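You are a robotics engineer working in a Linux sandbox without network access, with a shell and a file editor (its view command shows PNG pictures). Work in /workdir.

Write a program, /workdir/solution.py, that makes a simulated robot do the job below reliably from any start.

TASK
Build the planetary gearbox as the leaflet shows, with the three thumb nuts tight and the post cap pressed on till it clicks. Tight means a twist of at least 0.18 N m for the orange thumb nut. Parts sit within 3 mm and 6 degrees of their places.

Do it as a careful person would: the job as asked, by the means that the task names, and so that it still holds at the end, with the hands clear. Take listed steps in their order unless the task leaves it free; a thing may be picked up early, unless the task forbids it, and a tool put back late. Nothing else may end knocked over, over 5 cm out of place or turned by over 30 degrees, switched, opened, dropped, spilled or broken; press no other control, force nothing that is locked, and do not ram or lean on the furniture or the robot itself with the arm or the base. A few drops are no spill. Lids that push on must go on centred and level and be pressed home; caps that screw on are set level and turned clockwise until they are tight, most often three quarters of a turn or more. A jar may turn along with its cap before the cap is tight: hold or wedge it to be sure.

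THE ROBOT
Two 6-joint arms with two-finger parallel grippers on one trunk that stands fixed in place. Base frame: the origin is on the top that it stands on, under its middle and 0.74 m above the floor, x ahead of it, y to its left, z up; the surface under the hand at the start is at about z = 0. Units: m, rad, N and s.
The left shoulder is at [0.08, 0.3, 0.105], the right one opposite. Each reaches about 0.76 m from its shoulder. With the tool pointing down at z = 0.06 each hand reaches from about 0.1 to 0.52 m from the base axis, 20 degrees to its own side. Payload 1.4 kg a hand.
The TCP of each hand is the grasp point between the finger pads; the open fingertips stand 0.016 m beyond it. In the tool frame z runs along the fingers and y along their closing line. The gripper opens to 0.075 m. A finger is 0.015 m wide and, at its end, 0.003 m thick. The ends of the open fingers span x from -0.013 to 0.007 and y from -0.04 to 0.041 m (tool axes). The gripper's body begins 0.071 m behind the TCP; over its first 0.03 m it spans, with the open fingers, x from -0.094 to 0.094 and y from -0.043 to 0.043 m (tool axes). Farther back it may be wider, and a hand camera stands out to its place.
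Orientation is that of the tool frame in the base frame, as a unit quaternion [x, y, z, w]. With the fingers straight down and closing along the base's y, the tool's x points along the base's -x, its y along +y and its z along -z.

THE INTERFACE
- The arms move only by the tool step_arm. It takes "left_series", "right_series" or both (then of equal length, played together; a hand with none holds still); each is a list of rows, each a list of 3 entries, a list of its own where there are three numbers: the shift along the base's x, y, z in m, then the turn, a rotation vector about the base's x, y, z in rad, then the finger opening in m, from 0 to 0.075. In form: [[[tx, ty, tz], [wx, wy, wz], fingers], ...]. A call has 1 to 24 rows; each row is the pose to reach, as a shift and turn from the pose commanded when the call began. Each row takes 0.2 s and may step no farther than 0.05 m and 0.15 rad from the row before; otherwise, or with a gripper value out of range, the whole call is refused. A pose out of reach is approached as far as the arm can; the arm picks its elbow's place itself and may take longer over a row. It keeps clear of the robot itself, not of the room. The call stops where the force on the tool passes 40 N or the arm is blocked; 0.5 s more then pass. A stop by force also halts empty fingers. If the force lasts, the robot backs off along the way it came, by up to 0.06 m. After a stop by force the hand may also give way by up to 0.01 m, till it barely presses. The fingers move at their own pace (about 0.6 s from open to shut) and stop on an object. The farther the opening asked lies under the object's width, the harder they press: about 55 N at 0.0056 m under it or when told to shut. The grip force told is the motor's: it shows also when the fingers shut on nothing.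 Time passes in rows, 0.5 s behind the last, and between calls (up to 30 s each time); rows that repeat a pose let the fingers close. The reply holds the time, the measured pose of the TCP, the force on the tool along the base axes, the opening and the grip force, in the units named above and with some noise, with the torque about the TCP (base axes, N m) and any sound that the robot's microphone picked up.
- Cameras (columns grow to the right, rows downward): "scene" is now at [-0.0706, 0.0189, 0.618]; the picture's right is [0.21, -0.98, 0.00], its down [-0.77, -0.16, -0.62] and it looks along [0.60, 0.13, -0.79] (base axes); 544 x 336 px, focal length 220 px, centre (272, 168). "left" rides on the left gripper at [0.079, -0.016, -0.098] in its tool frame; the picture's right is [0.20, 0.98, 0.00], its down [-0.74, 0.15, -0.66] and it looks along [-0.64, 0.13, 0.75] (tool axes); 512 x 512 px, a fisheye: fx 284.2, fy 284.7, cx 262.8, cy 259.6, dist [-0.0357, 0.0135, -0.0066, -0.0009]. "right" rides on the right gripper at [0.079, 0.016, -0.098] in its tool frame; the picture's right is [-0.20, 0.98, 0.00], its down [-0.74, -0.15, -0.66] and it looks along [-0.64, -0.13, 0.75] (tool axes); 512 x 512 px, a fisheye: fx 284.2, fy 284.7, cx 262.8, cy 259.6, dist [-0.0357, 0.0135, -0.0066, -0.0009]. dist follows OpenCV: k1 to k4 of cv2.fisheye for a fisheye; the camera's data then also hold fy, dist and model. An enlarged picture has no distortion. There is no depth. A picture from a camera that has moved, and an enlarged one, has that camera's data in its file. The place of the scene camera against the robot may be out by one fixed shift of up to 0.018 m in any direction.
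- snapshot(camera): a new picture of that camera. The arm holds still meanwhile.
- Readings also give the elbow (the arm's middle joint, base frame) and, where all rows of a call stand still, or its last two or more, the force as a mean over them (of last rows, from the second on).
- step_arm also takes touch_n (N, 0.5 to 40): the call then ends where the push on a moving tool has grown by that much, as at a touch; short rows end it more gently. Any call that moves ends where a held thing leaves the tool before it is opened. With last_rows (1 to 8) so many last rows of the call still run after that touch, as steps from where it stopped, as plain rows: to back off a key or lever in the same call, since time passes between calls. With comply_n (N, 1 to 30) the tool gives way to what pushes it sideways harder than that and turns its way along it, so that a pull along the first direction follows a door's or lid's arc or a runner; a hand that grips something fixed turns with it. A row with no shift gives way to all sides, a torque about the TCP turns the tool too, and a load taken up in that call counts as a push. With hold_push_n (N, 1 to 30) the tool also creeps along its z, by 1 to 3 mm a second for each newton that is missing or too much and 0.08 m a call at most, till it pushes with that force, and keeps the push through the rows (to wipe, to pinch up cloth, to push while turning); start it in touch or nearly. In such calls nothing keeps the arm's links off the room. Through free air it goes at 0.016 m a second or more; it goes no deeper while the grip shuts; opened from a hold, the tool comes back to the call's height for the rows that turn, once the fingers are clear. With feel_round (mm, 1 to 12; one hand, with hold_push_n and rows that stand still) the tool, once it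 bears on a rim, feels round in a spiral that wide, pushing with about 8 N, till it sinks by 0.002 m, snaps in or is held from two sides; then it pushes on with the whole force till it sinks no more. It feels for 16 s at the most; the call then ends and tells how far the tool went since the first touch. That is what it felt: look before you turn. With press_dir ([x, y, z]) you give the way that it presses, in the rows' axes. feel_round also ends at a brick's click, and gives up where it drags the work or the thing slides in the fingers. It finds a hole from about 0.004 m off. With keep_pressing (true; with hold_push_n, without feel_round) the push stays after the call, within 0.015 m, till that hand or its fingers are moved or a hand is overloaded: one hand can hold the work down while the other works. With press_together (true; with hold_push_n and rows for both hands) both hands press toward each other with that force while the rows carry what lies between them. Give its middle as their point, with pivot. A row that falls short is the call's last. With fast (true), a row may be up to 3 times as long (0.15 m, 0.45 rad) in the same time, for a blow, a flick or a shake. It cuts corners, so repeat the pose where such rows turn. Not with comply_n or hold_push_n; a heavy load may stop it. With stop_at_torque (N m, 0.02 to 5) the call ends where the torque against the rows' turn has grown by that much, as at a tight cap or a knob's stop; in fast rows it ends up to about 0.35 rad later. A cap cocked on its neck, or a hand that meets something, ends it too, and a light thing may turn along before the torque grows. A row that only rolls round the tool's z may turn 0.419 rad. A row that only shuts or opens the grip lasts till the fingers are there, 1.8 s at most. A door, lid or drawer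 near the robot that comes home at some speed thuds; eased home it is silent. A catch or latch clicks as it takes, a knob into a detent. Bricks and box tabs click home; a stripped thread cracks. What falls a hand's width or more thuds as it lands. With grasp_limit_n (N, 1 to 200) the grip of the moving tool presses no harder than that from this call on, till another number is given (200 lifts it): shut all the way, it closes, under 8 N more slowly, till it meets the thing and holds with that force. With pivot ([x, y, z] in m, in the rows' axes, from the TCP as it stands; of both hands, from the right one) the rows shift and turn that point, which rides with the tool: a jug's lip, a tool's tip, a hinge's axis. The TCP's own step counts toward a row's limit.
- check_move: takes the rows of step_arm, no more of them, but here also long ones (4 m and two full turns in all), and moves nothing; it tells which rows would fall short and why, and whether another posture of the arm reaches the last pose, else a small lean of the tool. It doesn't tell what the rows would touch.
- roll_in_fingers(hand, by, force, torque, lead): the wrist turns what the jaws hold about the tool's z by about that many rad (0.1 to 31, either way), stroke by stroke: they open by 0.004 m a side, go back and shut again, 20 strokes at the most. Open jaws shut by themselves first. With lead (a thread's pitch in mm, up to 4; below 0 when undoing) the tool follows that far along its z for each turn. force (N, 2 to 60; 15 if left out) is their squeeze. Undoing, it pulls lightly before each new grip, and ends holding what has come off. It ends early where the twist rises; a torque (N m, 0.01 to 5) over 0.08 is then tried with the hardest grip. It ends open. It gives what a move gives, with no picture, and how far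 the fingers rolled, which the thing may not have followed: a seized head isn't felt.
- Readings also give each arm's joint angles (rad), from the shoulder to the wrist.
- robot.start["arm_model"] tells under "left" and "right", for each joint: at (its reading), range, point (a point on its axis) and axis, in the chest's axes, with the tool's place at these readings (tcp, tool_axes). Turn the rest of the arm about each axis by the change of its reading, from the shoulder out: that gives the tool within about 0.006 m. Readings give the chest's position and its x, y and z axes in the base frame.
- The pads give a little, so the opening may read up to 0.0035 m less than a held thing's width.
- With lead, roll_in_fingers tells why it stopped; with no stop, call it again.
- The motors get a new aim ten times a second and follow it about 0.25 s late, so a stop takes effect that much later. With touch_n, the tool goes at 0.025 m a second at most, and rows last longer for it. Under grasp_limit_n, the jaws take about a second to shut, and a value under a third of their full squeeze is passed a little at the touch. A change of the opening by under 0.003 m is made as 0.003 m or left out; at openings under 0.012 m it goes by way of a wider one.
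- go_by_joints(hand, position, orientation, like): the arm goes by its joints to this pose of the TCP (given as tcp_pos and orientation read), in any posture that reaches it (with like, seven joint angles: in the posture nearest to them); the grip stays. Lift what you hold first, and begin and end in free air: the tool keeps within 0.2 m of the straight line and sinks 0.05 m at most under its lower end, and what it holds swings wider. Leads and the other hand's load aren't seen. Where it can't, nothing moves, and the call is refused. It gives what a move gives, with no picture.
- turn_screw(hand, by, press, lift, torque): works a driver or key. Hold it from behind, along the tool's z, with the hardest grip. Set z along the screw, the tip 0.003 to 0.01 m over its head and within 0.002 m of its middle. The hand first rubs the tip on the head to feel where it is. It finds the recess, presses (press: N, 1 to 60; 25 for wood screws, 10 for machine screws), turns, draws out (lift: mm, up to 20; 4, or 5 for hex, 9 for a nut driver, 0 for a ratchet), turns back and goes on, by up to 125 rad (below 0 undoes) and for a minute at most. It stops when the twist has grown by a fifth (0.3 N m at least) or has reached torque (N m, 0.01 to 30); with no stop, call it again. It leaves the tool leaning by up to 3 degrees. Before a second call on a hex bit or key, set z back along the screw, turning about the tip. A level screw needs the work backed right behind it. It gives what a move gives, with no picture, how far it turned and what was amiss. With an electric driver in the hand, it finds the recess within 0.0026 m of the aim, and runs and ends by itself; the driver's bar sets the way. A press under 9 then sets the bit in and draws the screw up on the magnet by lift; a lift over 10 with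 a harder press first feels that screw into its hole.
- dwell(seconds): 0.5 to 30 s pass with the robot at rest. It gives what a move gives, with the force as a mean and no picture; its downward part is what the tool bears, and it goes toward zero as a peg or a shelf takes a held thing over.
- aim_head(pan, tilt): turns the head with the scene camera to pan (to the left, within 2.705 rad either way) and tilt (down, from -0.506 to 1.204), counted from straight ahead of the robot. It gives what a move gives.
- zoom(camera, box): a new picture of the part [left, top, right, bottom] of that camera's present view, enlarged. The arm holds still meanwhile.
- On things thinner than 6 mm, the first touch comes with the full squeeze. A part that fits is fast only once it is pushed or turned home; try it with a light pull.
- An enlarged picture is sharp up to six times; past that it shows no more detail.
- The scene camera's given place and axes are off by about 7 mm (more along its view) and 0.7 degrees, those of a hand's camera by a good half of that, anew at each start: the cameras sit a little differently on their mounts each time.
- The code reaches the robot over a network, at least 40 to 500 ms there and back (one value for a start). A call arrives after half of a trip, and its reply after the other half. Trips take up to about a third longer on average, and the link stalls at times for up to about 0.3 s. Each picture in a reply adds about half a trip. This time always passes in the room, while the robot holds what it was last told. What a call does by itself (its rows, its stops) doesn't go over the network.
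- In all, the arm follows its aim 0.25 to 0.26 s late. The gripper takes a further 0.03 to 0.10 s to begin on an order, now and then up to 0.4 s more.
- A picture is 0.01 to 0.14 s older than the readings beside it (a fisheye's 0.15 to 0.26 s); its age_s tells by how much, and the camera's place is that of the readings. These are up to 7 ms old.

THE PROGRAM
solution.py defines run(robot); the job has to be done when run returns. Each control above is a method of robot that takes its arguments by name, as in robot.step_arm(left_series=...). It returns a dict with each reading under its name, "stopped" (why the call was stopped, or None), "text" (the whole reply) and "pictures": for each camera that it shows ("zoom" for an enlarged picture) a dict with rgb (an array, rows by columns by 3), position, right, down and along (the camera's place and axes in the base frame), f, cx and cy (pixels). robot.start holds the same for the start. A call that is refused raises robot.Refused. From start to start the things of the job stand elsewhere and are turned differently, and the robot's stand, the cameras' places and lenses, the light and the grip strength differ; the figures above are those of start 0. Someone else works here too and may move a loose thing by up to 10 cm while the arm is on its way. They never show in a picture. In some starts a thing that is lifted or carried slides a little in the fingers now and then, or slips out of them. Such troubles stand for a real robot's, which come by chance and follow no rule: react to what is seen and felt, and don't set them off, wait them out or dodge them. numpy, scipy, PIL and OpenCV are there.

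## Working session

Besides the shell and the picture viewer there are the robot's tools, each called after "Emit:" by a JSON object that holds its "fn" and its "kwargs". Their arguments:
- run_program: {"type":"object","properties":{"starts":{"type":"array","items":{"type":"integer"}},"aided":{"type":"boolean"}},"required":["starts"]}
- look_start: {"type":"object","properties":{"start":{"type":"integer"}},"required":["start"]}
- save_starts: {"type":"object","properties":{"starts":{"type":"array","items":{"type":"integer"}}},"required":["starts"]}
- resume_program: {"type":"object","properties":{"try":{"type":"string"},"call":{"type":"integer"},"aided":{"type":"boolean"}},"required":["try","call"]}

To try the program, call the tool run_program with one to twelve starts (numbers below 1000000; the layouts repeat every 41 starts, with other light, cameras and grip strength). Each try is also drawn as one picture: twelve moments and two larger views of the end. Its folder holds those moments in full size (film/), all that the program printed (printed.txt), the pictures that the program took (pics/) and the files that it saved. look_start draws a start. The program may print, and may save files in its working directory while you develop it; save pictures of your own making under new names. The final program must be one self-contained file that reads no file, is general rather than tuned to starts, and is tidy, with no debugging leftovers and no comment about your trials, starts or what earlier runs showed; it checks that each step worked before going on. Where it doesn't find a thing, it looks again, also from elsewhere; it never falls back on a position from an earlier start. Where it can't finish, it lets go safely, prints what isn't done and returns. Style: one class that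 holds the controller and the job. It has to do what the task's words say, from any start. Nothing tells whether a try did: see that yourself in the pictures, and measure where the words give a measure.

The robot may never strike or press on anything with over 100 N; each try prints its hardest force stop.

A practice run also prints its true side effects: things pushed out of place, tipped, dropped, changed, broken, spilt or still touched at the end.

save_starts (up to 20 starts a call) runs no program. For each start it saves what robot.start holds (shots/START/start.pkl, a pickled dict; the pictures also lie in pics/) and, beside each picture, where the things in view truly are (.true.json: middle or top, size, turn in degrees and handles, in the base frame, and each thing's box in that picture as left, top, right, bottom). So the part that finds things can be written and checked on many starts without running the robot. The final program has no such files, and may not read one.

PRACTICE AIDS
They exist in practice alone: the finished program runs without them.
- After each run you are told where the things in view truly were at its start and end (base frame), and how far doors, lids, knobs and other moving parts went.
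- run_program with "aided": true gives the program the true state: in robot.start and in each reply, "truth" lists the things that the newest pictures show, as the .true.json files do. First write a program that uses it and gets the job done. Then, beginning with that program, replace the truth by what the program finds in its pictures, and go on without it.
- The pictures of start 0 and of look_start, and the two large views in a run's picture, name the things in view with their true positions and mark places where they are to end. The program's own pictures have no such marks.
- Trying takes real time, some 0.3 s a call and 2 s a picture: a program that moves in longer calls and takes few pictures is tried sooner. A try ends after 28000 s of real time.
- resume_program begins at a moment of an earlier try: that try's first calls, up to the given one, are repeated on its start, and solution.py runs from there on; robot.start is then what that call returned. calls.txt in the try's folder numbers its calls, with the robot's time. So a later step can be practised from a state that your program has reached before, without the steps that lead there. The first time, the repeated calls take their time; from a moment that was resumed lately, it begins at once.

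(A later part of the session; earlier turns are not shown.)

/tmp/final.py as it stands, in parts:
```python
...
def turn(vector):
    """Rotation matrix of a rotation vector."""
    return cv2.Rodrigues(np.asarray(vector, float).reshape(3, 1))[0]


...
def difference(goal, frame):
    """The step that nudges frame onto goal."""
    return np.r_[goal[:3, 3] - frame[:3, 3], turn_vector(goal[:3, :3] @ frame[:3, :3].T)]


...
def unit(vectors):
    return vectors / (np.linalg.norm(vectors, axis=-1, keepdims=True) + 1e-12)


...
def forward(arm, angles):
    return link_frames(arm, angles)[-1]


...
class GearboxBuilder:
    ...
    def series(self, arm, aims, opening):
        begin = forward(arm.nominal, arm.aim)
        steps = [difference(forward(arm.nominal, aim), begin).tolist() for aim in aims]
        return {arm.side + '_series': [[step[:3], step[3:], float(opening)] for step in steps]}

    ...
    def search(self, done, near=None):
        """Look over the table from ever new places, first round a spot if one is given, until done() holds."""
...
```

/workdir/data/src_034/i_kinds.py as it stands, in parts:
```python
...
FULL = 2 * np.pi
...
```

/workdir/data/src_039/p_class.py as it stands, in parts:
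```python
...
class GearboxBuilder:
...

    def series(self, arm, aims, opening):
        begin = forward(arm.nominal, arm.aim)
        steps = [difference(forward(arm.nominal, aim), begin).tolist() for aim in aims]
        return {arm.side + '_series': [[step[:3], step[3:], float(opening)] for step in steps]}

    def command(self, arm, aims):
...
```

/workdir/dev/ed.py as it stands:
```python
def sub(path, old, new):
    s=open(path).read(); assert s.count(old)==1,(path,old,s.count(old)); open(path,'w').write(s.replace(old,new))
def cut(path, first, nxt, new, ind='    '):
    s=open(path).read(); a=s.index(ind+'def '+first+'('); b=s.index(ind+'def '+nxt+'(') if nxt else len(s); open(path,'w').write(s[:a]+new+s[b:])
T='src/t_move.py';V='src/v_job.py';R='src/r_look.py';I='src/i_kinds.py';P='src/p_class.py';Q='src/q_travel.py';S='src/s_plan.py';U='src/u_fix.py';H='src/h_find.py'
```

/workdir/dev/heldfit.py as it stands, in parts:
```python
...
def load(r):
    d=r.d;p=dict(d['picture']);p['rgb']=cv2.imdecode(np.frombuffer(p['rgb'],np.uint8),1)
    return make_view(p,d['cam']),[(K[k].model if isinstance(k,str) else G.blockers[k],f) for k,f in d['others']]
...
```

```bash
cd /workdir; awk '$1>=1150 && $1<=1700' runs/039_start266/notes.txt | grep -v -E ' (lower|feel|turn) ' | cut -c1-200 | head -120; echo; awk '$1>=1440 && $1<=1800' runs/039_start248/notes.txt | grep -E 'plan|SETB|CHECK|resting|width' | cut -c1-200
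```

```text
1245 plan nut left 1.306 (332.5 195.3 66.0 y111.9 t0.0) (71.4 56.4 -0.0 y3.7 t0.0) (73.2 58.4 22.5 y-131.3 t154.2) 0
1262 SETBACK there is no free way for the left arm
1381 plan nut left 1.547 (332.5 195.3 66.0 y96.9 t0.0) (71.4 56.4 -0.0 y3.7 t0.0) (73.7 61.1 21.4 y-116.3 t135.3) 0
1398 SETBACK there is no free way for the left arm
1517 plan nut left 1.772 (332.5 195.3 66.0 y126.9 t0.0) (71.4 56.4 -0.0 y3.7 t0.0) (75.8 59.3 21.4 y-146.3 t135.3) 0
1534 SETBACK there is no free way for the left arm
1653 plan nut left 2.311 (332.5 195.3 66.0 y66.9 t0.0) (71.4 56.4 -0.0 y3.7 t0.0) (72.9 56.5 21.5 y3.7 t171.4) 0
1657 examine nut  (70.2 56.6 -0.0 y3.7 t0.0) 0.6428  0.7368 0.35
1657 examine nut  (78.7 60.2 3.7 y-151.5 t38.9) 0.4634  0.6361 0.42
1657 examine nut  (76.3 64.1 3.9 y-125.1 t39.5) 0.3093  0.508 0.42
1657 examine nut  (64.9 63.2 3.9 y-50.1 t39.1) 0.2439  0.3123 0.42
1657 examine nut  (64.5 55.9 4.0 y26.0 t39.1) 0.2323  0.3114 0.42
1657 examine nut  (72.9 51.0 3.9 y99.6 t39.9) 0.2096  0.3195 0.42
1657 examine nut  (79.6 56.2 3.9 y-177.9 t39.2) 0.4035  0.612 0.42
1657 examine nut  (62.3 51.0 12.9 y34.9 t90.1) 0.1706  0.2617 0.42
1657 examine nut  (62.4 46.9 12.9 y52.4 t90.3) 0.187  0.2602 0.42
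1657 examine nut  (71.2 53.1 12.9 y136.8 t89.6) 0.2373  0.2579 0.42
1657 examine nut  (80.2 61.9 12.9 y-147.7 t89.7) 0.2124  0.2728 0.42
1657 examine nut  (68.9 59.9 13.0 y-81.1 t91.0) 0.2142  0.2702 0.42
1657 examine nut  (63.8 67.5 12.9 y-41.4 t90.2) 0.2523  0.2836 0.42
1657 examine nut  (71.7 56.9 16.0 y90.0 t180.0) 0.392  0.5258 0.42
1657 examine nut  (70.2 56.6 -0.0 y3.5 t0.0) 0.6427  0.7422 0.42
1666 at pick nut [0.4 -0.2 -0.7|-0.2 -0.6 -0.4]
1667 width nut -0.0015
1672 base base  (356.1 254.2 -0.1 y-82.9 t0.0) 0.5787  [-0.8 1.7 -0.1|0.0 0.0 0.2]
1673 held nut  (332.9 198.3 107.2 y66.8 t0.7) 0.7283  [0.5 0.1 0.0|-0.6 0.7 -0.0]
1673 fine base  (356.2 254.2 -0.1 y-83.0 t0.0) 0.5536  [0.1 -0.0 0.0|-0.0 0.0 -0.0]
1680 base base  (356.9 253.5 0.1 y-83.0 t0.0) 0.6172  [0.8 -0.8 0.1|-0.0 0.0 -0.1]
1681 held nut  (332.1 196.7 80.6 y66.9 t0.3) 0.7506  [-0.0 -0.0 0.2|0.1 0.0 0.1]
1681 fine base  (356.9 253.4 0.1 y-83.0 t0.0) 0.539  [-0.0 -0.1 -0.0|0.0 -0.0 -0.0]
1681 seen 0.002557 [-0.5 0.5 14.6|0.3 0.0 -0.0]
1694 base base  (356.5 253.5 -0.0 y-83.1 t0.0) 0.5488  [-0.4 0.1 -0.0|-0.0 0.0 -0.1]
1695 on pin nut  (332.3 196.3 72.4 y-61.2 t0.2) 0.6949  [0.2 -0.1 6.4|-0.2 0.1 21.8]
1695 stroke left 8.029 3.84 0.225
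1700 base base  (357.0 253.5 -0.2 y-83.0 t0.0) 0.5934  [0.6 -0.1 -0.2|0.0 0.0 0.0]

1627 plan nut left 0.6928 (190.8 52.1 66.0 y-69.2 t0.0) (62.1 -101.5 0.0 y0.8 t0.0) (62.6 -101.5 21.0 y-0.9 t180.0) 0
1642 width nut -0.0014
1643 SETBACK there is no free way for the left arm
1644 resting place nut 0 0.04736 (177.2 -26.6 0.0 y-58.4 t0.0)
1763 plan nut left 0.2233 (190.8 52.1 66.0 y-9.2 t0.0) (177.2 -26.6 0.0 y-58.4 t0.0) (177.2 -26.1 21.9 y-88.4 t171.4) 0
1775 width nut -0.0014
```

View /workdir/runs/039_start266/film.png

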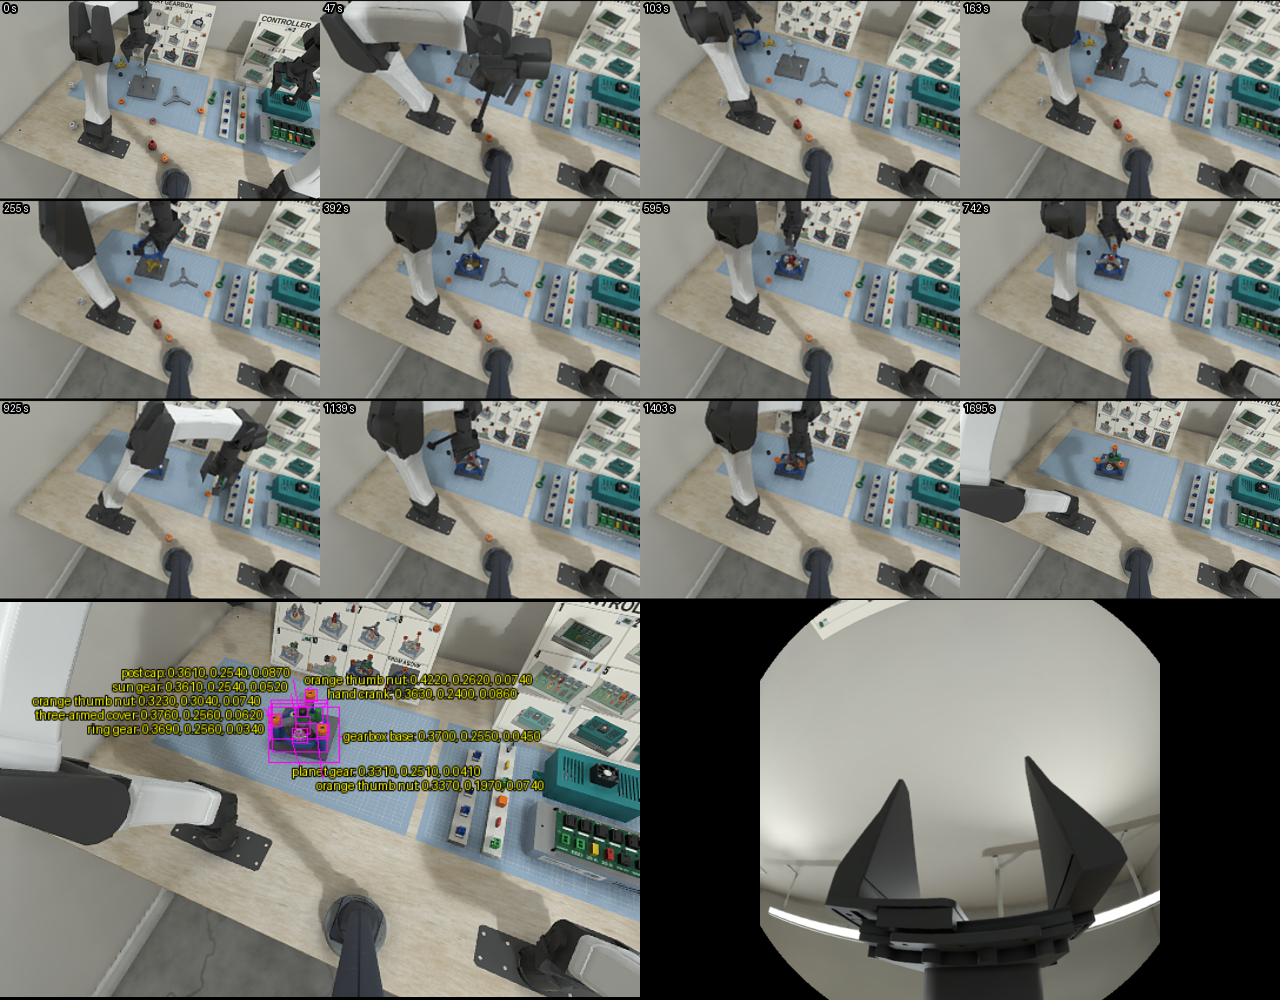

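```bash
cd /workdir; cat > /tmp/c4.py <<'E'
import pickle,sys
L=pickle.load(open('/workdir/runs/%s/log.pkl'%sys.argv[1],'rb'))
for n in range(int(sys.argv[2]),int(sys.argv[3])):
    fn,kw,r=L[n]
    print(n,fn,{k:str(v)[:150] for k,v in r.items() if 'short' in k or k=='stopped'})
E
python /tmp/c4.py 039_start266 1243 1264; python /tmp/c4.py 039_start266 1382 1399;  python /tmp/c4.py 039_start248 1640 1646
```

```text
1243 check_move {'stopped': 'None'}
1244 check_move {'stopped': 'None'}
1245 check_move {'stopped': 'None'}
1246 check_move {'stopped': 'None', 'left hand would fall short': 'row 15 (row 15: joint 6 at its end (1 is at the shoulder); short by 0.012 m and 4.049 rad; another posture of the arm reaches the last pose)'}
1247 check_move {'stopped': 'None', 'left hand would fall short': 'row 15 (row 15: joint 6 at its end (1 is at the shoulder); short by 0.012 m and 4.084 rad; another posture of the arm reaches the last pose)'}
1248 check_move {'stopped': 'None', 'left hand would fall short': 'row 13 (row 13: joint 6 at its end (1 is at the shoulder); short by 0.013 m and 4.084 rad; another posture of the arm reaches the last pose)'}
1249 check_move {'stopped': 'None', 'left hand would fall short': 'row 15 (row 15: joint 6 at its end (1 is at the shoulder); short by 0.012 m and 4.032 rad; another posture of the arm reaches the last pose)'}
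1250 check_move {'stopped': 'None', 'left hand would fall short': 'row 14 (row 14: joint 6 at its end (1 is at the shoulder); short by 0.014 m and 3.979 rad; another posture of the arm reaches the last pose)'}
1251 check_move {'stopped': 'None', 'left hand would fall short': 'row 16 (row 16: joint 6 at its end (1 is at the shoulder); short by 0.014 m and 3.979 rad; another posture of the arm reaches the last pose)'}
1252 check_move {'stopped': 'None', 'left hand would fall short': 'row 12 (row 12: joint 6 at its end (1 is at the shoulder); short by 0.013 m and 4.067 rad; another posture of the arm reaches the last pose)'}
1253 check_move {'stopped': 'None', 'left hand would fall short': 'row 15 (row 15: joint 6 at its end (1 is at the shoulder); short by 0.011 m and 4.014 rad; another posture of the arm reaches the last pose)'}
1254 check_move {'stopped': 'None', 'left hand would fall short': 'row 13 (row 13: joint 6 at its end (1 is at the shoulder); short by 0.016 m and 4.067 rad; another posture of the arm reaches the last pose)'}
1255 check_move {'stopped': 'None', 'left hand would fall short': 'row 16 (row 16: joint 6 at its end (1 is at the shoulder); short by 0.015 m and 4.067 rad; another posture of the arm reaches the last pose)'}
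1256 check_move {'stopped': 'None', 'left hand would fall short': 'row 11 (row 11: joint 6 at its end (1 is at the shoulder); short by 0.016 m and 3.979 rad; another posture of the arm reaches the last pose)'}
1257 check_move {'stopped': 'None', 'left hand would fall short': 'row 15 (row 15: joint 6 at its end (1 is at the shoulder); short by 0.013 m and 4.014 rad; another posture of the arm reaches the last pose)'}
1258 check_move {'stopped': 'None', 'left hand would fall short': 'row 12 (row 12: joint 4, 6 at its end (1 is at the shoulder); short by 0.018 m and 4.084 rad; another posture of the arm reaches the last pose)'}
1259 check_move {'stopped': 'None', 'left hand would fall short': 'row 16 (row 16: joint 6 at its end (1 is at the shoulder); short by 0.017 m and 4.119 rad; another posture of the arm reaches the last pose)'}
1260 check_move {'stopped': 'None', 'left hand would fall short': 'row 11 (row 11: joint 4 at its end (1 is at the shoulder); short by 0.016 m and 4.049 rad; another posture of the arm reaches the last pose)'}
1261 check_move {'stopped': 'None', 'left hand would fall short': 'row 15 (row 15: joint 6 at its end (1 is at the shoulder); short by 0.016 m and 4.067 rad; another posture of the arm reaches the last pose)'}
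1262 check_move {'stopped': 'None', 'left hand would fall short': 'row 12 (row 12: joint 4 at its end (1 is at the shoulder); short by 0.018 m and 4.695 rad; another posture of the arm reaches the last pose)'}
1263 step_arm {'stopped': 'None'}
1382 check_move {'stopped': 'None', 'left hand would fall short': 'row 16 (row 16: joint 6 at its end (1 is at the shoulder); short by 0.012 m and 4.224 rad; another posture of the arm reaches the last pose)'}
1383 check_move {'stopped': 'None', 'left hand would fall short': 'row 16 (row 16: joint 6 at its end (1 is at the shoulder); short by 0.012 m and 4.224 rad; another posture of the arm reaches the last pose)'}
1384 check_move {'stopped': 'None', 'left hand would fall short': 'row 14 (row 14: joint 6 at its end (1 is at the shoulder); short by 0.013 m and 4.119 rad; another posture of the arm reaches the last pose)'}
1385 check_move {'stopped': 'None', 'left hand would fall short': 'row 16 (row 16: joint 6 at its end (1 is at the shoulder); short by 0.012 m and 4.171 rad; another posture of the arm reaches the last pose)'}
1386 check_move {'stopped': 'None', 'left hand would fall short': 'row 14 (row 14: joint 6 at its end (1 is at the shoulder); short by 0.013 m and 4.119 rad; another posture of the arm reaches the last pose)'}
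1387 check_move {'stopped': 'None', 'left hand would fall short': 'row 17 (row 17: joint 6 at its end (1 is at the shoulder); short by 0.013 m and 4.136 rad; another posture of the arm reaches the last pose)'}
1388 check_move {'stopped': 'None', 'left hand would fall short': 'row 12 (row 12: joint 6 at its end (1 is at the shoulder); short by 0.017 m and 4.154 rad; another posture of the arm reaches the last pose)'}
1389 check_move {'stopped': 'None', 'left hand would fall short': 'row 15 (row 15: joint 6 at its end (1 is at the shoulder); short by 0.012 m and 4.241 rad; another posture of the arm reaches the last pose)'}
1390 check_move {'stopped': 'None', 'left hand would fall short': 'row 13 (row 13: joint 6 at its end (1 is at the shoulder); short by 0.017 m and 4.102 rad; another posture of the arm reaches the last pose)'}
1391 check_move {'stopped': 'None', 'left hand would fall short': 'row 17 (row 17: joint 6 at its end (1 is at the shoulder); short by 0.016 m and 4.171 rad; another posture of the arm reaches the last pose)'}
1392 check_move {'stopped': 'None', 'left hand would fall short': 'row 11 (row 11: joint 6 at its end (1 is at the shoulder); short by 0.02 m and 4.067 rad; another posture of the arm reaches the last pose)'}
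1393 check_move {'stopped': 'None', 'left hand would fall short': 'row 15 (row 15: joint 6 at its end (1 is at the shoulder); short by 0.014 m and 4.224 rad; another posture of the arm reaches the last pose)'}
1394 check_move {'stopped': 'None', 'left hand would fall short': 'row 12 (row 12: joint 6 at its end (1 is at the shoulder); short by 0.021 m and 4.102 rad; another posture of the arm reaches the last pose)'}
1395 check_move {'stopped': 'None', 'left hand would fall short': 'row 17 (row 17: joint 6 at its end (1 is at the shoulder); short by 0.016 m and 4.224 rad; another posture of the arm reaches the last pose)'}
1396 check_move {'stopped': 'None', 'left hand would fall short': 'row 10 (row 10: joint 4, 6 at its end (1 is at the shoulder); short by 0.02 m and 4.119 rad; another posture of the arm reaches the last pose)'}
1397 check_move {'stopped': 'None', 'left hand would fall short': 'row 15 (row 15: joint 6 at its end (1 is at the shoulder); short by 0.015 m and 4.276 rad; another posture of the arm reaches the last pose)'}
1398 check_move {'stopped': 'None', 'left hand would fall short': 'row 11 (row 11: joint 4 at its end (1 is at the shoulder); short by 0.021 m and 4.485 rad; another posture of the arm reaches the last pose)'}
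1640 step_arm {'stopped': 'None'}
1641 step_arm {'stopped': 'None'}
1642 step_arm {'stopped': 'None'}
1643 step_arm {'stopped': 'None'}
1644 step_arm {'stopped': 'None'}
1645 check_move {'stopped': 'None'}
```

```bash
cd /workdir; cat > /tmp/e.py <<'E'
exec(open('dev/ed.py').read())
sub(P,"""        steps = [difference(forward(arm.nominal, aim), begin).tolist() for aim in aims]
        return {arm.side + '_series': [[step[:3], step[3:], float(opening)] for step in steps]}
""","""        steps = np.array([difference(forward(arm.nominal, aim), begin) for aim in aims])
        for before, rotation in zip(steps[:, 3:], steps[1:, 3:]):
            if np.linalg.norm(rotation - before) > np.pi:
                rotation -= FULL * unit(rotation)
        return {arm.side + '_series': [[step[:3], step[3:], float(opening)] for step in steps.tolist()]}
""")
sub(P,"""    def series(self, arm, aims, opening):
""","""    def series(self, arm, aims, opening):
        \"\"\"Commanded joint angles as rows, whose turns run on past a half turn.\"\"\"
""")
E
python /tmp/e.py; awk '$1>=700 && $1<=900' runs/039_start250/notes.txt | grep -v -E ' (lower|turn|examine) ' | cut -c1-150 | head -120; cat dev/tr.py
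```

```text
704 base base  (317.1 250.7 0.3 y-91.5 t0.0) 0.649  [-0.4 -0.6 0.3|-0.0 -0.0 0.0]
705 on pin sun  (317.1 251.2 26.9 y-0.7 t0.3) 0.676  [0.1 0.5 0.1|-0.1 0.3 90.8]
705 CHECKPOINT cover t= 768.8 real 863.1 cpu 28.64
705 plan cover left 0.508 (317.1 250.7 58.0 y-91.5 t0.0) (445.6 86.4 -0.0 y10.1 t0.0) (420.7 65.4 17.7 y40.1 t171.4) 0
716 at pick cover [0.3 -0.3 0.7|0.3 -0.1 -0.1]
717 width cover -0.0012
721 base base  (317.8 250.3 0.1 y-91.4 t0.0) 0.5523  [0.7 -0.4 0.1|-0.0 -0.0 0.0]
722 held cover  (317.8 250.8 108.5 y-91.3 t0.3) 0.7897  [0.0 -0.2 0.0|0.0 0.3 0.1]
722 fine base  (317.8 250.3 0.1 y-91.4 t0.0) 0.5992  [0.0 -0.0 0.0|-0.0 0.0 0.0]
729 base base  (317.8 249.9 -0.2 y-91.4 t0.0) 0.4964  [-0.1 -0.4 -0.2|0.0 -0.0 -0.0]
730 held cover  (317.4 249.6 81.2 y-91.6 t0.1) 0.7937  [-0.1 0.1 0.1|0.1 0.0 -0.1]
730 fine base  (317.7 249.9 -0.2 y-91.4 t0.0) 0.5506  [-0.0 -0.0 -0.0|0.0 -0.0 0.0]
730 seen 0.00338 [-0.3 -0.3 23.4|-0.1 -0.1 -0.1]
731 feel 2.2 0.003115 [0.6 0.7 0.9|-0.1 -0.2 -0.0]
732 feel 0.7 0.001118 [0.1 -0.3 0.4|-0.1 -0.2 -0.1]
733 feel -1.3 -0.0007117 [-0.5 0.2 0.6|0.1 -0.1 -0.0]
734 feel -3.3 -0.00102 [-0.6 0.2 2.3|-0.0 -0.2 0.1]
735 feel -5 -0.001622 [-0.9 0.6 3.4|-0.0 -0.3 -0.0]
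735 jam -0.001622
742 base base  (317.2 251.3 0.2 y-91.5 t0.0) 0.5794  [-0.6 1.3 0.2|0.0 -0.0 -0.1]
743 held cover  (317.7 249.4 81.2 y-91.4 t1.4) 0.7703  [0.2 -0.4 0.5|-1.1 -0.3 -0.1]
743 fine base  (317.1 251.2 0.2 y-91.5 t0.0) 0.612  [-0.1 -0.0 -0.0|0.0 -0.0 0.0]
743 seen 0.00305 [0.6 -1.9 23.0|-1.3 -0.6 0.1]
747 base base  (317.3 250.4 0.0 y-91.5 t0.0) 0.5407  [0.1 -0.9 0.0|0.0 -0.0 -0.0]
748 held cover  (319.1 250.8 81.9 y-91.6 t1.0) 0.7913  [-0.1 0.2 0.2|-0.0 -0.1 0.1]
748 fine base  (317.4 250.3 0.0 y-91.5 t0.0) 0.5722  [0.0 -0.1 0.0|0.0 -0.0 0.0]
748 seen 0.003884 [1.7 0.5 23.9|-0.6 -0.8 -0.0]
752 base base  (317.0 250.0 0.3 y-91.7 t0.0) 0.5708  [-0.4 -0.3 0.3|0.0 -0.0 -0.2]
753 held cover  (317.6 249.6 81.3 y-91.8 t0.6) 0.7836  [-0.0 0.0 0.1|0.3 0.2 -0.0]
753 fine base  (316.9 250.1 0.3 y-91.8 t0.0) 0.6147  [-0.0 0.0 0.0|0.0 -0.0 -0.0]
753 seen 0.003035 [0.7 -0.5 23.0|-0.2 -0.5 -0.1]
754 feel 2.2 0.001834 [-1.9 1.6 -0.4|-0.1 -0.2 0.2]
755 feel 0.7 0.0006253 [-1.7 0.4 -0.1|-0.2 -0.5 -0.2]
756 feel -1.3 -0.000658 [-0.8 0.8 0.6|-0.2 -0.6 0.0]
757 feel -3.3 -0.002452 [-0.7 0.8 0.8|-0.2 -0.6 0.0]
758 jam -0.00315
765 base base  (317.9 249.1 -0.4 y-91.6 t0.0) 0.5079  [0.9 -0.9 -0.4|-0.0 0.0 0.1]
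766 held cover  (316.9 249.4 81.8 y-91.7 t2.4) 0.7681  [0.3 -0.3 0.9|-1.6 -1.8 0.0]
766 fine base  (317.9 249.2 -0.4 y-91.6 t0.0) 0.5177  [0.0 0.0 -0.0|-0.0 0.0 -0.0]
766 seen 0.004196 [-0.9 0.2 24.2|-1.6 -1.7 -0.1]
767 feel 2.2 0.003621 [3.7 -0.8 1.4|-0.6 -1.1 -0.1]
768 feel 0.7 0.001976 [0.8 0.1 1.3|-0.5 -0.8 0.4]
769 feel -1.3 0.001432 [0.3 0.1 2.7|-0.4 -0.7 0.4]
770 feel -3.3 0.0001895 [0.1 0.1 3.5|-0.4 -1.1 0.4]
771 feel -5 -0.0003092 [0.1 0.0 4.7|-0.4 -1.1 0.4]
771 jam -0.0003092
778 base base  (317.5 248.8 -0.4 y-91.8 t0.0) 0.5052  [-0.4 -0.3 -0.4|-0.0 0.0 -0.1]
779 held cover  (317.4 249.2 80.6 y-91.7 t1.3) 0.8108  [-0.3 0.3 -0.1|0.5 1.3 0.0]
779 fine base  (317.5 248.9 -0.4 y-91.8 t0.0) 0.5424  [-0.0 0.0 -0.0|-0.0 -0.0 -0.0]
779 seen 0.002991 [-0.1 0.3 23.0|0.6 1.2 0.0]
780 feel 2.2 0.001846 [-1.1 1.4 -0.4|0.3 0.1 0.1]
781 feel 0.7 0.0008018 [-0.2 -0.4 0.1|0.3 -0.2 -0.1]
782 feel -1.3 0.0003024 [-0.2 -0.4 1.6|0.3 -0.2 -0.1]
783 feel -3.3 -0.0003695 [-0.3 -0.1 2.9|0.5 -0.3 -0.1]
784 feel -5 -0.0005818 [-0.3 0.0 4.4|0.4 -0.5 -0.1]
784 jam -0.0005818
791 base base  (316.8 250.9 0.2 y-91.4 t0.0) 0.5699  [-0.8 2.0 0.2|-0.0 0.0 0.4]
792 held cover  (317.5 248.2 81.1 y-92.0 t0.9) 0.7858  [-0.0 -0.1 0.1|-0.2 0.7 -0.0]
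792 fine base  (316.8 250.8 0.2 y-91.4 t0.0) 0.6045  [0.0 -0.1 0.0|-0.0 0.0 -0.0]
792 seen 0.002915 [0.7 -2.6 22.9|-0.6 0.5 -0.6]
796 base base  (317.4 249.8 0.2 y-91.5 t0.0) 0.5936  [0.7 -1.1 0.2|0.0 -0.0 -0.1]
797 held cover  (316.5 250.0 79.8 y-91.7 t0.7) 0.8044  [-0.1 0.0 0.0|0.0 -0.0 -0.0]
797 fine base  (317.3 249.8 0.2 y-91.5 t0.0) 0.6413  [-0.1 -0.0 0.0|0.0 -0.0 -0.0]
797 seen 0.001588 [-0.8 0.2 21.6|-0.6 0.4 -0.2]
798 feel 2.2 0.00294 [-0.1 -0.4 0.7|-0.7 -0.1 -0.2]
799 feel 0.7 0.001786 [-0.4 0.4 1.1|-0.7 -0.2 -0.1]
800 feel -1.3 -0.0007546 [-0.8 -0.2 0.5|-0.7 -0.1 -0.2]
801 feel -3.3 -0.001156 [-0.5 -0.1 2.1|-0.7 -0.5 -0.2]
802 feel -5 -0.002001 [-0.9 -0.4 3.0|-0.7 -0.4 -0.2]
802 jam -0.002001
809 base base  (318.2 249.4 -0.4 y-91.6 t0.0) 0.5051  [0.7 -0.4 -0.4|-0.0 0.0 -0.1]
810 held cover  (316.9 249.7 79.8 y-91.5 t1.1) 0.7902  [0.2 -0.2 0.5|-0.5 -1.1 -0.1]
810 fine base  (318.1 249.4 -0.4 y-91.6 t0.0) 0.5293  [-0.0 0.0 -0.0|-0.0 0.0 -0.0]
810 seen 0.002241 [-1.2 0.3 22.2|-0.4 -1.1 0.0]
811 feel 2.2 0.003359 [3.5 -0.7 1.2|-0.3 -1.2 0.0]
812 feel 0.7 0.001998 [1.6 -0.6 1.3|-0.3 -0.9 0.0]
813 feel -1.3 0.001216 [1.3 0.1 2.5|-0.2 -1.2 -0.0]
814 feel -3.3 0.0007192 [1.5 0.1 4.0|-0.2 -1.2 -0.0]
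815 feel -5 0.0001276 [1.4 -0.2 5.1|-0.2 -1.4 -0.0]
815 jam 0.0001276
816 SETBACK the cover does not go onto its pin
817 resting place cover 0 0.004053 (359.2 43.6 0.0 y-72.7 t0.0)
820 held cover  (360.6 42.2 61.0 y-73.4 t0.2) 0.7214  [0.2 -0.2 -0.2|0.4 0.2 -0.2]
832 plan cover left 0.3145 (318.2 249.4 58.0 y-91.6 t0.0) (359.2 43.6 0.0 y-72.7 t0.0) (389.2 52.9 17.7 y17.3 t171.4) 0
843 at pick cover [-0.6 0.1 -0.1|0.1 -0.2 0.2]
844 width cover -0.0012
848 base base  (317.3 250.8 0.3 y-91.6 t0.0) 0.7031  [-0.9 1.4 0.3|-0.0 -0.0 0.0]
849 held cover  (317.8 248.9 106.3 y-91.0 t0.2) 0.7632  [-1.7 -0.4 0.2|-0.4 0.1 0.1]
849 fine base  (317.3 250.8 0.3 y-91.6 t0.0) 0.6823  [-0.0 0.0 0.0|-0.0 -0.0 0.0]
856 base base  (316.9 250.6 0.2 y-91.5 t0.1) 0.7808  [-0.4 -0.2 0.2|-0.1 -0.0 0.1]
857 held cover  (318.1 250.6 81.1 y-91.7 t0.1) 0.786  [-0.0 0.0 0.0|0.0 -0.1 -0.1]
857 fine base  (316.8 250.6 0.2 y-91.5 t0.1) 0.746  [-0.1 0.0 0.0|-0.0 -0.0 0.0]
857 seen 0.002951 [1.3 -0.1 23.0|-0.0 -0.0 -0.2]
861 base base  (317.3 250.8 0.6 y-91.4 t0.1) 0.7478  [0.5 0.2 0.6|-0.1 -0.0 0.0]
862 held cover  (316.9 251.0 80.8 y-91.6 t0.2) 0.7927  [0.0 -0.0 0.0|0.0 0.0 -0.0]
862 fine base  (317.3 250.7 0.6 y-91.4 t0.1) 0.7205  [-0.0 -0.0 0.0|-0.0 -0.0 0.0]
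862 seen 0.002206 [-0.3 0.2 22.2|-0.1 -0.1 -0.1]
863 feel 2.2 0.002192 [-0.3 -0.1 -0.0|-0.1 -0.1 -0.1]
864 feel 0.7 0.001095 [-0.1 -0.2 0.4|-0.1 -0.1 -0.0]
865 feel -1.3 -0.001304 [-0.8 0.1 -0.0|-0.1 -0.1 -0.1]
866 feel -3.3 -0.003086 [-0.3 0.3 0.2|-0.3 -0.2 -0.0]
879 base base  (316.9 251.0 0.1 y-91.5 t0.0) 0.6987  [-0.4 0.3 0.1|-0.0 -0.0 -0.1]
880 on pin cover  (317.4 250.5 58.0 y-91.5 t0.2) 0.8261  [0.5 -0.5 -0.1|0.1 0.1 0.0]
880 CHECKPOINT nut t= 1019 real 1249 cpu 42.6
import pickle,sys,numpy as np,glob
run,a,b,name=sys.argv[1],int(sys.argv[2]),int(sys.argv[3]),sys.argv[4]
L=pickle.load(open('/workdir/runs/%s/log.pkl'%run,'rb'))
off=int(sys.argv[5]) if len(sys.argv)>5 else 0
N={}
for l in open('/workdir/runs/%s/notes.txt'%run): N.setdefault(int(l.split()[0]),[]).append(l.split(' ',1)[1].strip())
for i in range(a,b+1):
    fn,kw,r=L[i-off];T=r.get('truth') or []
    base=[t for t in T if t['name']=='gearbox base'];p=[t for t in T if name in t['name']]
    p=max(p,key=lambda t:t['centre'][2]) if p else None
    f=lambda t:'%4.0f %4.0f %3.0f y%4.0f t%d'%(*np.array(t['centre'][:2])*1e3,t['foot_top_z'][0]*1e3,t['yaw'],t['tilt']) if t else '-'
    print(i,fn[:5],'B',f(base[0] if base else None),'| P',f(p),'|',(N.get(i) or [''])[0][:80])
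```

```bash
cd /workdir; cat > /tmp/c5.py <<'E'
import pickle,sys,glob,re
for d in sorted(glob.glob('/workdir/runs/03[79]_*')):
    L=pickle.load(open(d+'/log.pkl','rb'))
    print(d[-12:],[(n,re.search('heard:[^\n]*',r['text']).group(0)[7:30]) for n,(fn,kw,r) in enumerate(L) if 'heard:' in r.get('text','')][-8:], len(L))
print([t for t in L[-12][2]['truth'] if 'nut' in t['name'] or 'cap' in t['name']][:4])
E
python /tmp/c5.py; ls runs/039_start266; cat runs/039_start266/printed.txt; tail -3 runs/039_start266/calls.txt
```

```text
/037_start16 [(1612, 'snap')] 1621
/037_start17 [(2091, 'snap')] 2100
037_start170 [(2137, 'snap')] 2146
/037_start18 [(1743, 'snap')] 1752
/037_start19 [(2153, 'snap')] 2162
/037_start20 [] 823
/037_start94 [(1616, 'snap')] 1625
/037_start96 [(1569, 'snap')] 1578
039_start248 [(2113, 'snap')] 2122
039_start250 [(1586, 'snap')] 1595
039_start254 [(2183, 'snap')] 2192
039_start255 [(1539, 'snap')] 1548
039_start256 [(1600, 'snap')] 1609
039_start257 [(1417, 'snap')] 1426
039_start259 [(1554, 'snap')] 1563
039_start266 [(1896, 'snap')] 1905
[{'name': 'orange thumb nut', 'centre': [0.323, 0.304, 0.074], 'size': [0.025, 0.024, 0.016], 'yaw': -151.0, 'tilt': 0, 'foot_top_z': [0.066, 0.082]}, {'name': 'orange thumb nut', 'centre': [0.422, 0.262, 0.074], 'size': [0.025, 0.024, 0.016], 'yaw': 161.0, 'tilt': 0, 'foot_top_z': [0.066, 0.082]}, {'name': 'orange thumb nut', 'centre': [0.337, 0.197, 0.074], 'size': [0.025, 0.024, 0.016], 'yaw': -179.0, 'tilt': 0, 'foot_top_z': [0.066, 0.082]}, {'name': 'post cap', 'centre': [0.361, 0.254, 0.092], 'size': [0.02, 0.02, 0.015], 'yaw': -39.0, 'tilt': 0, 'foot_top_z': [0.084, 0.099]}]
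calls.txt
film
film.png
fits.pkl
log.pkl
notes.txt
pics
printed.txt
solution.py
states.pkl
there is no free way for the left arm
there is no free way for the left arm
there is no free way for the left arm
The gearbox is built.
1902 1689.8 s zoom
1903 1691.2 s zoom
1904 1695.2 s step_arm
```

```bash
cd /workdir; for r in 256 255 259; do echo == $r; awk '/CHECKPOINT crank/{f=1} f' runs/039_start$r/notes.txt | grep -v -E ' (examine|fine) ' | cut -c1-130 | head -$([ $r = 256 ] && echo 75 || echo 0); done; awk '/CHECKPOINT cap/{f=1} f' runs/039_start255/notes.txt | grep -v -E ' (examine|fine) ' | cut -c1-130
```

```text
== 256
1373 CHECKPOINT crank t= 1764 real 3226 cpu 75.89
1373 plan crank left 0.6618 (357.8 271.5 67.5 y-82.5 t0.0) (285.0 69.1 0.0 y119.2 t0.0) (285.0 69.7 17.9 y-95.2 t171.4) 0
1385 at pick crank [-0.3 -0.5 -1.7|0.3 0.5 -0.4]
1386 width crank -0.0009
1391 base base  (357.9 272.6 0.2 y-82.2 t0.0) 0.5162  [0.1 1.1 0.2|-0.0 -0.0 0.3]
1392 held crank  (353.3 272.7 108.6 y-81.6 t0.3) 0.7091  [-0.4 -1.0 0.5|0.1 0.1 0.6]
1392 swing sun  (358.4 272.4 26.7 y9.2 t0.0) 0.5588  [0.5 -0.1 0.0|0.0 0.0 1.1]
1399 base base  (358.2 271.0 0.2 y-82.5 t0.0) 0.5035  [0.3 -1.6 0.2|0.0 -0.0 -0.3]
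1400 held crank  (356.8 272.0 80.3 y-80.8 t0.7) 0.736  [-0.0 0.1 -0.0|-0.0 0.1 -0.1]
1400 swing sun  (358.4 270.9 26.7 y9.4 t0.0) 0.5535  [0.2 0.1 0.0|-0.0 0.0 0.4]
1400 seen 0.003598 [-1.4 1.2 12.6|0.1 -0.7 -0.2]
1404 base base  (357.9 272.2 0.3 y-82.2 t0.0) 0.5046  [-0.3 1.2 0.3|-0.0 -0.0 0.3]
1405 held crank  (357.7 271.6 79.7 y-80.1 t1.0) 0.7465  [0.0 -0.1 0.1|-0.0 -0.1 0.0]
1405 swing sun  (358.3 272.2 26.8 y6.4 t0.0) 0.5616  [0.3 0.0 0.0|0.0 -0.0 -3.2]
1405 seen 0.002821 [-0.3 -0.5 11.8|0.1 -1.0 3.5]
1406 feel 2.2 0.002501 [2.4 0.8 0.3|0.2 -1.2 1.5]
1407 feel 0.7 0.001085 [0.7 -0.2 0.4|0.2 -1.4 1.4]
1408 feel -1.3 0.0005907 [0.7 -0.4 1.9|-0.0 -1.3 1.3]
1409 feel -3.3 0.0002817 [0.4 -0.7 3.6|0.1 -1.4 1.2]
1410 feel -5 -0.0006154 [0.4 -1.0 4.4|0.1 -1.4 1.1]
1410 jam -0.0006154
1417 base base  (358.2 272.0 0.2 y-82.4 t0.0) 0.5124  [0.2 -0.2 0.2|0.0 -0.0 -0.2]
1418 held crank  (357.3 272.3 81.1 y-83.7 t2.3) 0.7257  [-0.1 -0.1 -0.0|-2.0 1.0 -0.0]
1418 swing sun  (358.2 272.1 26.7 y5.7 t0.0) 0.5948  [0.0 0.1 0.0|-0.0 0.0 -0.5]
1418 seen 0.00437 [-0.8 0.3 13.4|-2.0 1.2 0.5]
1419 feel 2.2 0.001533 [-0.3 0.3 -0.7|-0.3 0.5 -0.3]
1420 feel 0.7 0.0008061 [0.1 0.1 0.1|-0.3 0.2 -0.3]
1421 feel -1.3 0.0001993 [-0.1 -0.3 1.5|-0.2 0.2 -0.5]
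1422 feel -3.3 -1.121e-05 [-0.2 0.1 3.3|-0.2 0.1 -0.5]
1423 feel -5 -0.0005227 [-0.3 0.2 4.5|-0.1 -0.1 -0.3]
1423 jam -0.0005227
1430 base base  (357.9 271.5 0.0 y-82.3 t0.0) 0.5175  [-0.3 -0.5 0.0|-0.0 0.0 0.1]
1431 held crank  (357.5 272.6 79.3 y-83.6 t0.1) 0.7166  [-0.0 -0.0 0.0|-0.2 0.1 0.0]
1431 swing sun  (357.9 271.6 26.5 y0.6 t0.0) 0.5623  [-0.1 0.1 0.0|-0.0 -0.0 -5.2]
1431 seen 0.00273 [-0.4 1.2 11.7|-0.1 -0.0 5.8]
1432 feel 2.2 0.002336 [0.6 0.1 0.1|0.1 -0.2 1.1]
1433 feel 0.7 0.001909 [1.3 0.5 1.2|0.1 -0.4 1.1]
1434 feel -1.3 0.0003292 [0.2 0.1 1.6|0.2 -0.3 1.1]
1435 feel -3.3 2.271e-05 [0.1 0.4 3.3|0.1 -0.3 0.9]
1436 feel -5 5.166e-06 [0.3 0.6 5.0|0.0 -0.5 0.8]
1436 jam 5.166e-06
1443 base base  (358.0 270.7 0.2 y-82.4 t0.0) 0.6386  [0.1 -0.9 0.2|-0.0 0.0 -0.1]
1444 held crank  (357.3 271.5 78.8 y-89.6 t0.3) 0.7127  [-0.0 -0.0 0.0|-0.2 0.1 0.1]
1444 swing sun  (358.3 270.7 26.7 y10.2 t0.0) 0.5421  [0.2 0.1 0.0|0.0 0.0 9.7]
1444 seen 0.002087 [-0.7 0.9 11.1|-0.2 0.2 -9.8]
1445 feel 2.2 0.001236 [2.1 -1.0 -1.0|0.0 -0.5 -1.4]
1446 feel 0.7 0.0009293 [2.0 -0.0 0.2|0.0 -0.5 -0.8]
1447 feel -1.3 0.000438 [1.5 -0.3 1.7|0.1 -0.5 -0.7]
1448 feel -3.3 -8.031e-05 [1.8 0.1 3.2|0.1 -0.6 -0.7]
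1449 feel -5 -0.0003906 [1.6 0.5 4.6|0.1 -0.7 -0.6]
1449 jam -0.0003906
1456 base base  (357.8 270.9 0.1 y-82.5 t0.0) 0.5838  [-0.1 0.3 0.1|0.0 0.0 -0.0]
1457 held crank  (357.6 270.6 78.8 y-79.7 t0.2) 0.7252  [0.0 -0.1 0.0|-0.1 0.0 -0.1]
1457 swing sun  (358.1 271.1 26.6 y16.1 t0.0) 0.5426  [0.3 0.1 0.0|0.0 -0.0 6.0]
1457 seen 0.002152 [-0.3 -0.4 11.2|0.0 0.2 -5.8]
1458 feel 2.2 0.001273 [1.5 -1.0 -0.9|0.0 -0.2 -0.2]
1459 feel 0.7 0.001169 [1.3 -0.2 0.5|-0.0 -0.3 0.1]
1460 feel -1.3 0.0006656 [1.0 -0.3 2.0|-0.0 -0.3 0.5]
1461 feel -3.3 0.0003641 [0.9 0.2 3.7|-0.0 -0.3 0.5]
1462 feel -5 -0.0001786 [0.6 -0.2 4.8|0.0 -0.7 0.5]
1462 jam -0.0001786
1469 base base  (357.8 271.5 0.2 y-82.4 t0.0) 0.5959  [-0.0 0.6 0.2|0.0 0.0 0.1]
1470 held crank  (357.5 271.8 80.4 y-73.9 t0.4) 0.7105  [-0.0 0.1 -0.1|-0.3 0.0 0.0]
1470 swing sun  (358.1 271.9 26.7 y10.1 t0.0) 0.6035  [0.2 0.2 0.0|-0.0 0.0 -6.1]
1470 seen 0.003725 [-0.4 0.1 12.7|-0.2 0.3 6.0]
1471 feel 2.2 0.0006065 [-0.3 0.3 -1.6|0.2 0.2 0.1]
1472 feel 0.7 0.0004073 [-0.2 0.7 -0.3|0.1 0.2 0.0]
1473 feel -1.3 0.0001029 [-0.2 -0.1 1.4|0.1 0.2 -0.2]
1474 feel -3.3 -0.0001784 [-0.2 0.1 3.1|0.1 0.3 -0.2]
1475 feel -5 -0.0004058 [-0.4 0.2 4.6|0.1 0.1 -0.3]
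1475 jam -0.0004058
1476 SETBACK the crank does not go onto its pin
1477 resting place crank 0.07 0.01706 (302.9 98.0 1.1 y174.9 t4.0)
1480 held crank  (305.7 97.7 60.8 y175.0 t4.3) 0.7587  [0.1 -0.0 -0.1|0.0 0.1 0.1]
1482 lower 0.003375 [-1.0 0.1 -2.6|-0.3 0.4 -0.3] -0.4 0
== 255
== 259
1486 CHECKPOINT cap t= 2054 real 3756 cpu 64.18
1486 plan cap right 0.663 (359.5 27.2 79.0 y19.2 t0.0) (363.3 -162.0 -0.0 y-1.8 t0.0) (361.9 -162.8 19.9 y28.2 t162.8) 0
1497 at pick cap [0.6 0.7 0.1|0.1 -0.1 0.2]
1498 width cap -0.0014
1502 base base  (360.3 26.4 0.0 y-85.9 t0.0) 0.643  [0.8 -0.8 0.0|-0.0 0.0 -0.1]
1503 held cap  (358.3 29.1 106.6 y18.7 t0.9) 0.6877  [-1.0 0.0 -0.4|0.4 -0.1 -0.0]
1510 base base  (360.3 26.5 0.5 y-85.9 t0.0) 0.5999  [0.0 0.1 0.5|-0.0 -0.0 -0.0]
1511 held cap  (361.2 26.8 91.6 y19.1 t0.3) 0.6658  [-0.1 -0.0 -0.0|-0.0 0.1 -0.0]
1511 seen 0.002121 [0.9 0.2 12.1|-0.2 -0.2 -0.0]
1512 feel 2.2 0.001803 [-0.4 -0.8 -0.4|-0.1 -0.3 0.1]
1513 feel 0.7 0.0005162 [-0.5 -1.5 -0.2|-0.1 -0.3 0.1]
1514 feel -1.3 0.0005252 [0.1 -0.7 1.8|0.1 -0.4 0.1]
1515 feel -3.3 -0.001479 [0.4 -0.0 1.8|0.1 -0.4 0.1]
1516 feel -5 -0.002073 [0.3 -0.3 2.9|0.1 -0.4 0.1]
1516 jam -0.002073
1523 base base  (359.6 27.1 0.1 y-85.9 t0.0) 0.6401  [-0.7 0.6 0.1|0.0 0.0 0.0]
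1524 held cap  (361.7 27.3 92.7 y18.9 t0.3) 0.6808  [0.1 0.1 -0.1|-0.0 0.0 -0.0]
1524 seen 0.003606 [2.1 0.3 13.6|-0.2 0.2 0.0]
1528 base base  (359.0 27.5 0.3 y-85.7 t0.0) 0.6053  [-0.6 0.5 0.3|-0.0 -0.0 0.1]
1529 held cap  (359.9 27.6 92.6 y19.1 t0.4) 0.6875  [0.0 -0.0 -0.0|0.0 -0.0 0.0]
1529 seen 0.003273 [0.9 0.0 13.3|-0.3 0.3 -0.0]
1530 feel 2.2 0.0004987 [-0.2 -1.3 -1.7|-0.5 0.6 0.0]
1531 feel 0.7 -0.0007094 [-0.7 0.4 -1.4|-0.3 0.4 0.0]
1532 feel -1.3 -0.001496 [-0.5 0.3 -0.2|-0.3 0.3 -0.1]
1533 feel -3.3 -0.002368 [-0.3 -0.2 0.9|-0.2 0.1 -0.1]
1534 lower 0.002139 [-0.4 -0.4 -0.9|-0.3 0.2 -0.1] 1.5 0
1535 lower 0.0009328 [-0.7 0.0 0.9|-0.3 0.2 0.0] 1 0
1536 lower -0.0001349 [-0.7 -0.1 2.8|-0.1 -0.1 0.0] 7.5 0
1537 lower -0.0005275 [-0.5 0.1 5.4|-0.0 -0.2 0.0] 9.5 0
1538 lower -0.001118 [-0.3 0.2 7.8|0.0 -0.3 0.0] 8.8 0
1539 lower -0.002488 [-0.5 -0.4 9.4|0.1 -0.5 0.0] 13.8 1
1545 base base  (359.8 27.1 0.3 y-85.8 t0.0) 0.5713  [0.8 -0.4 0.3|0.0 -0.0 -0.1]
1546 on pin cap  (359.8 27.0 79.3 y-85.8 t0.1) 0.6129  [-0.0 -0.1 -0.1|0.1 -0.0 -0.0]
1547 CHECKPOINT END t= 2141 real 3891 cpu 66.55
1547 mem MB 244.3
```

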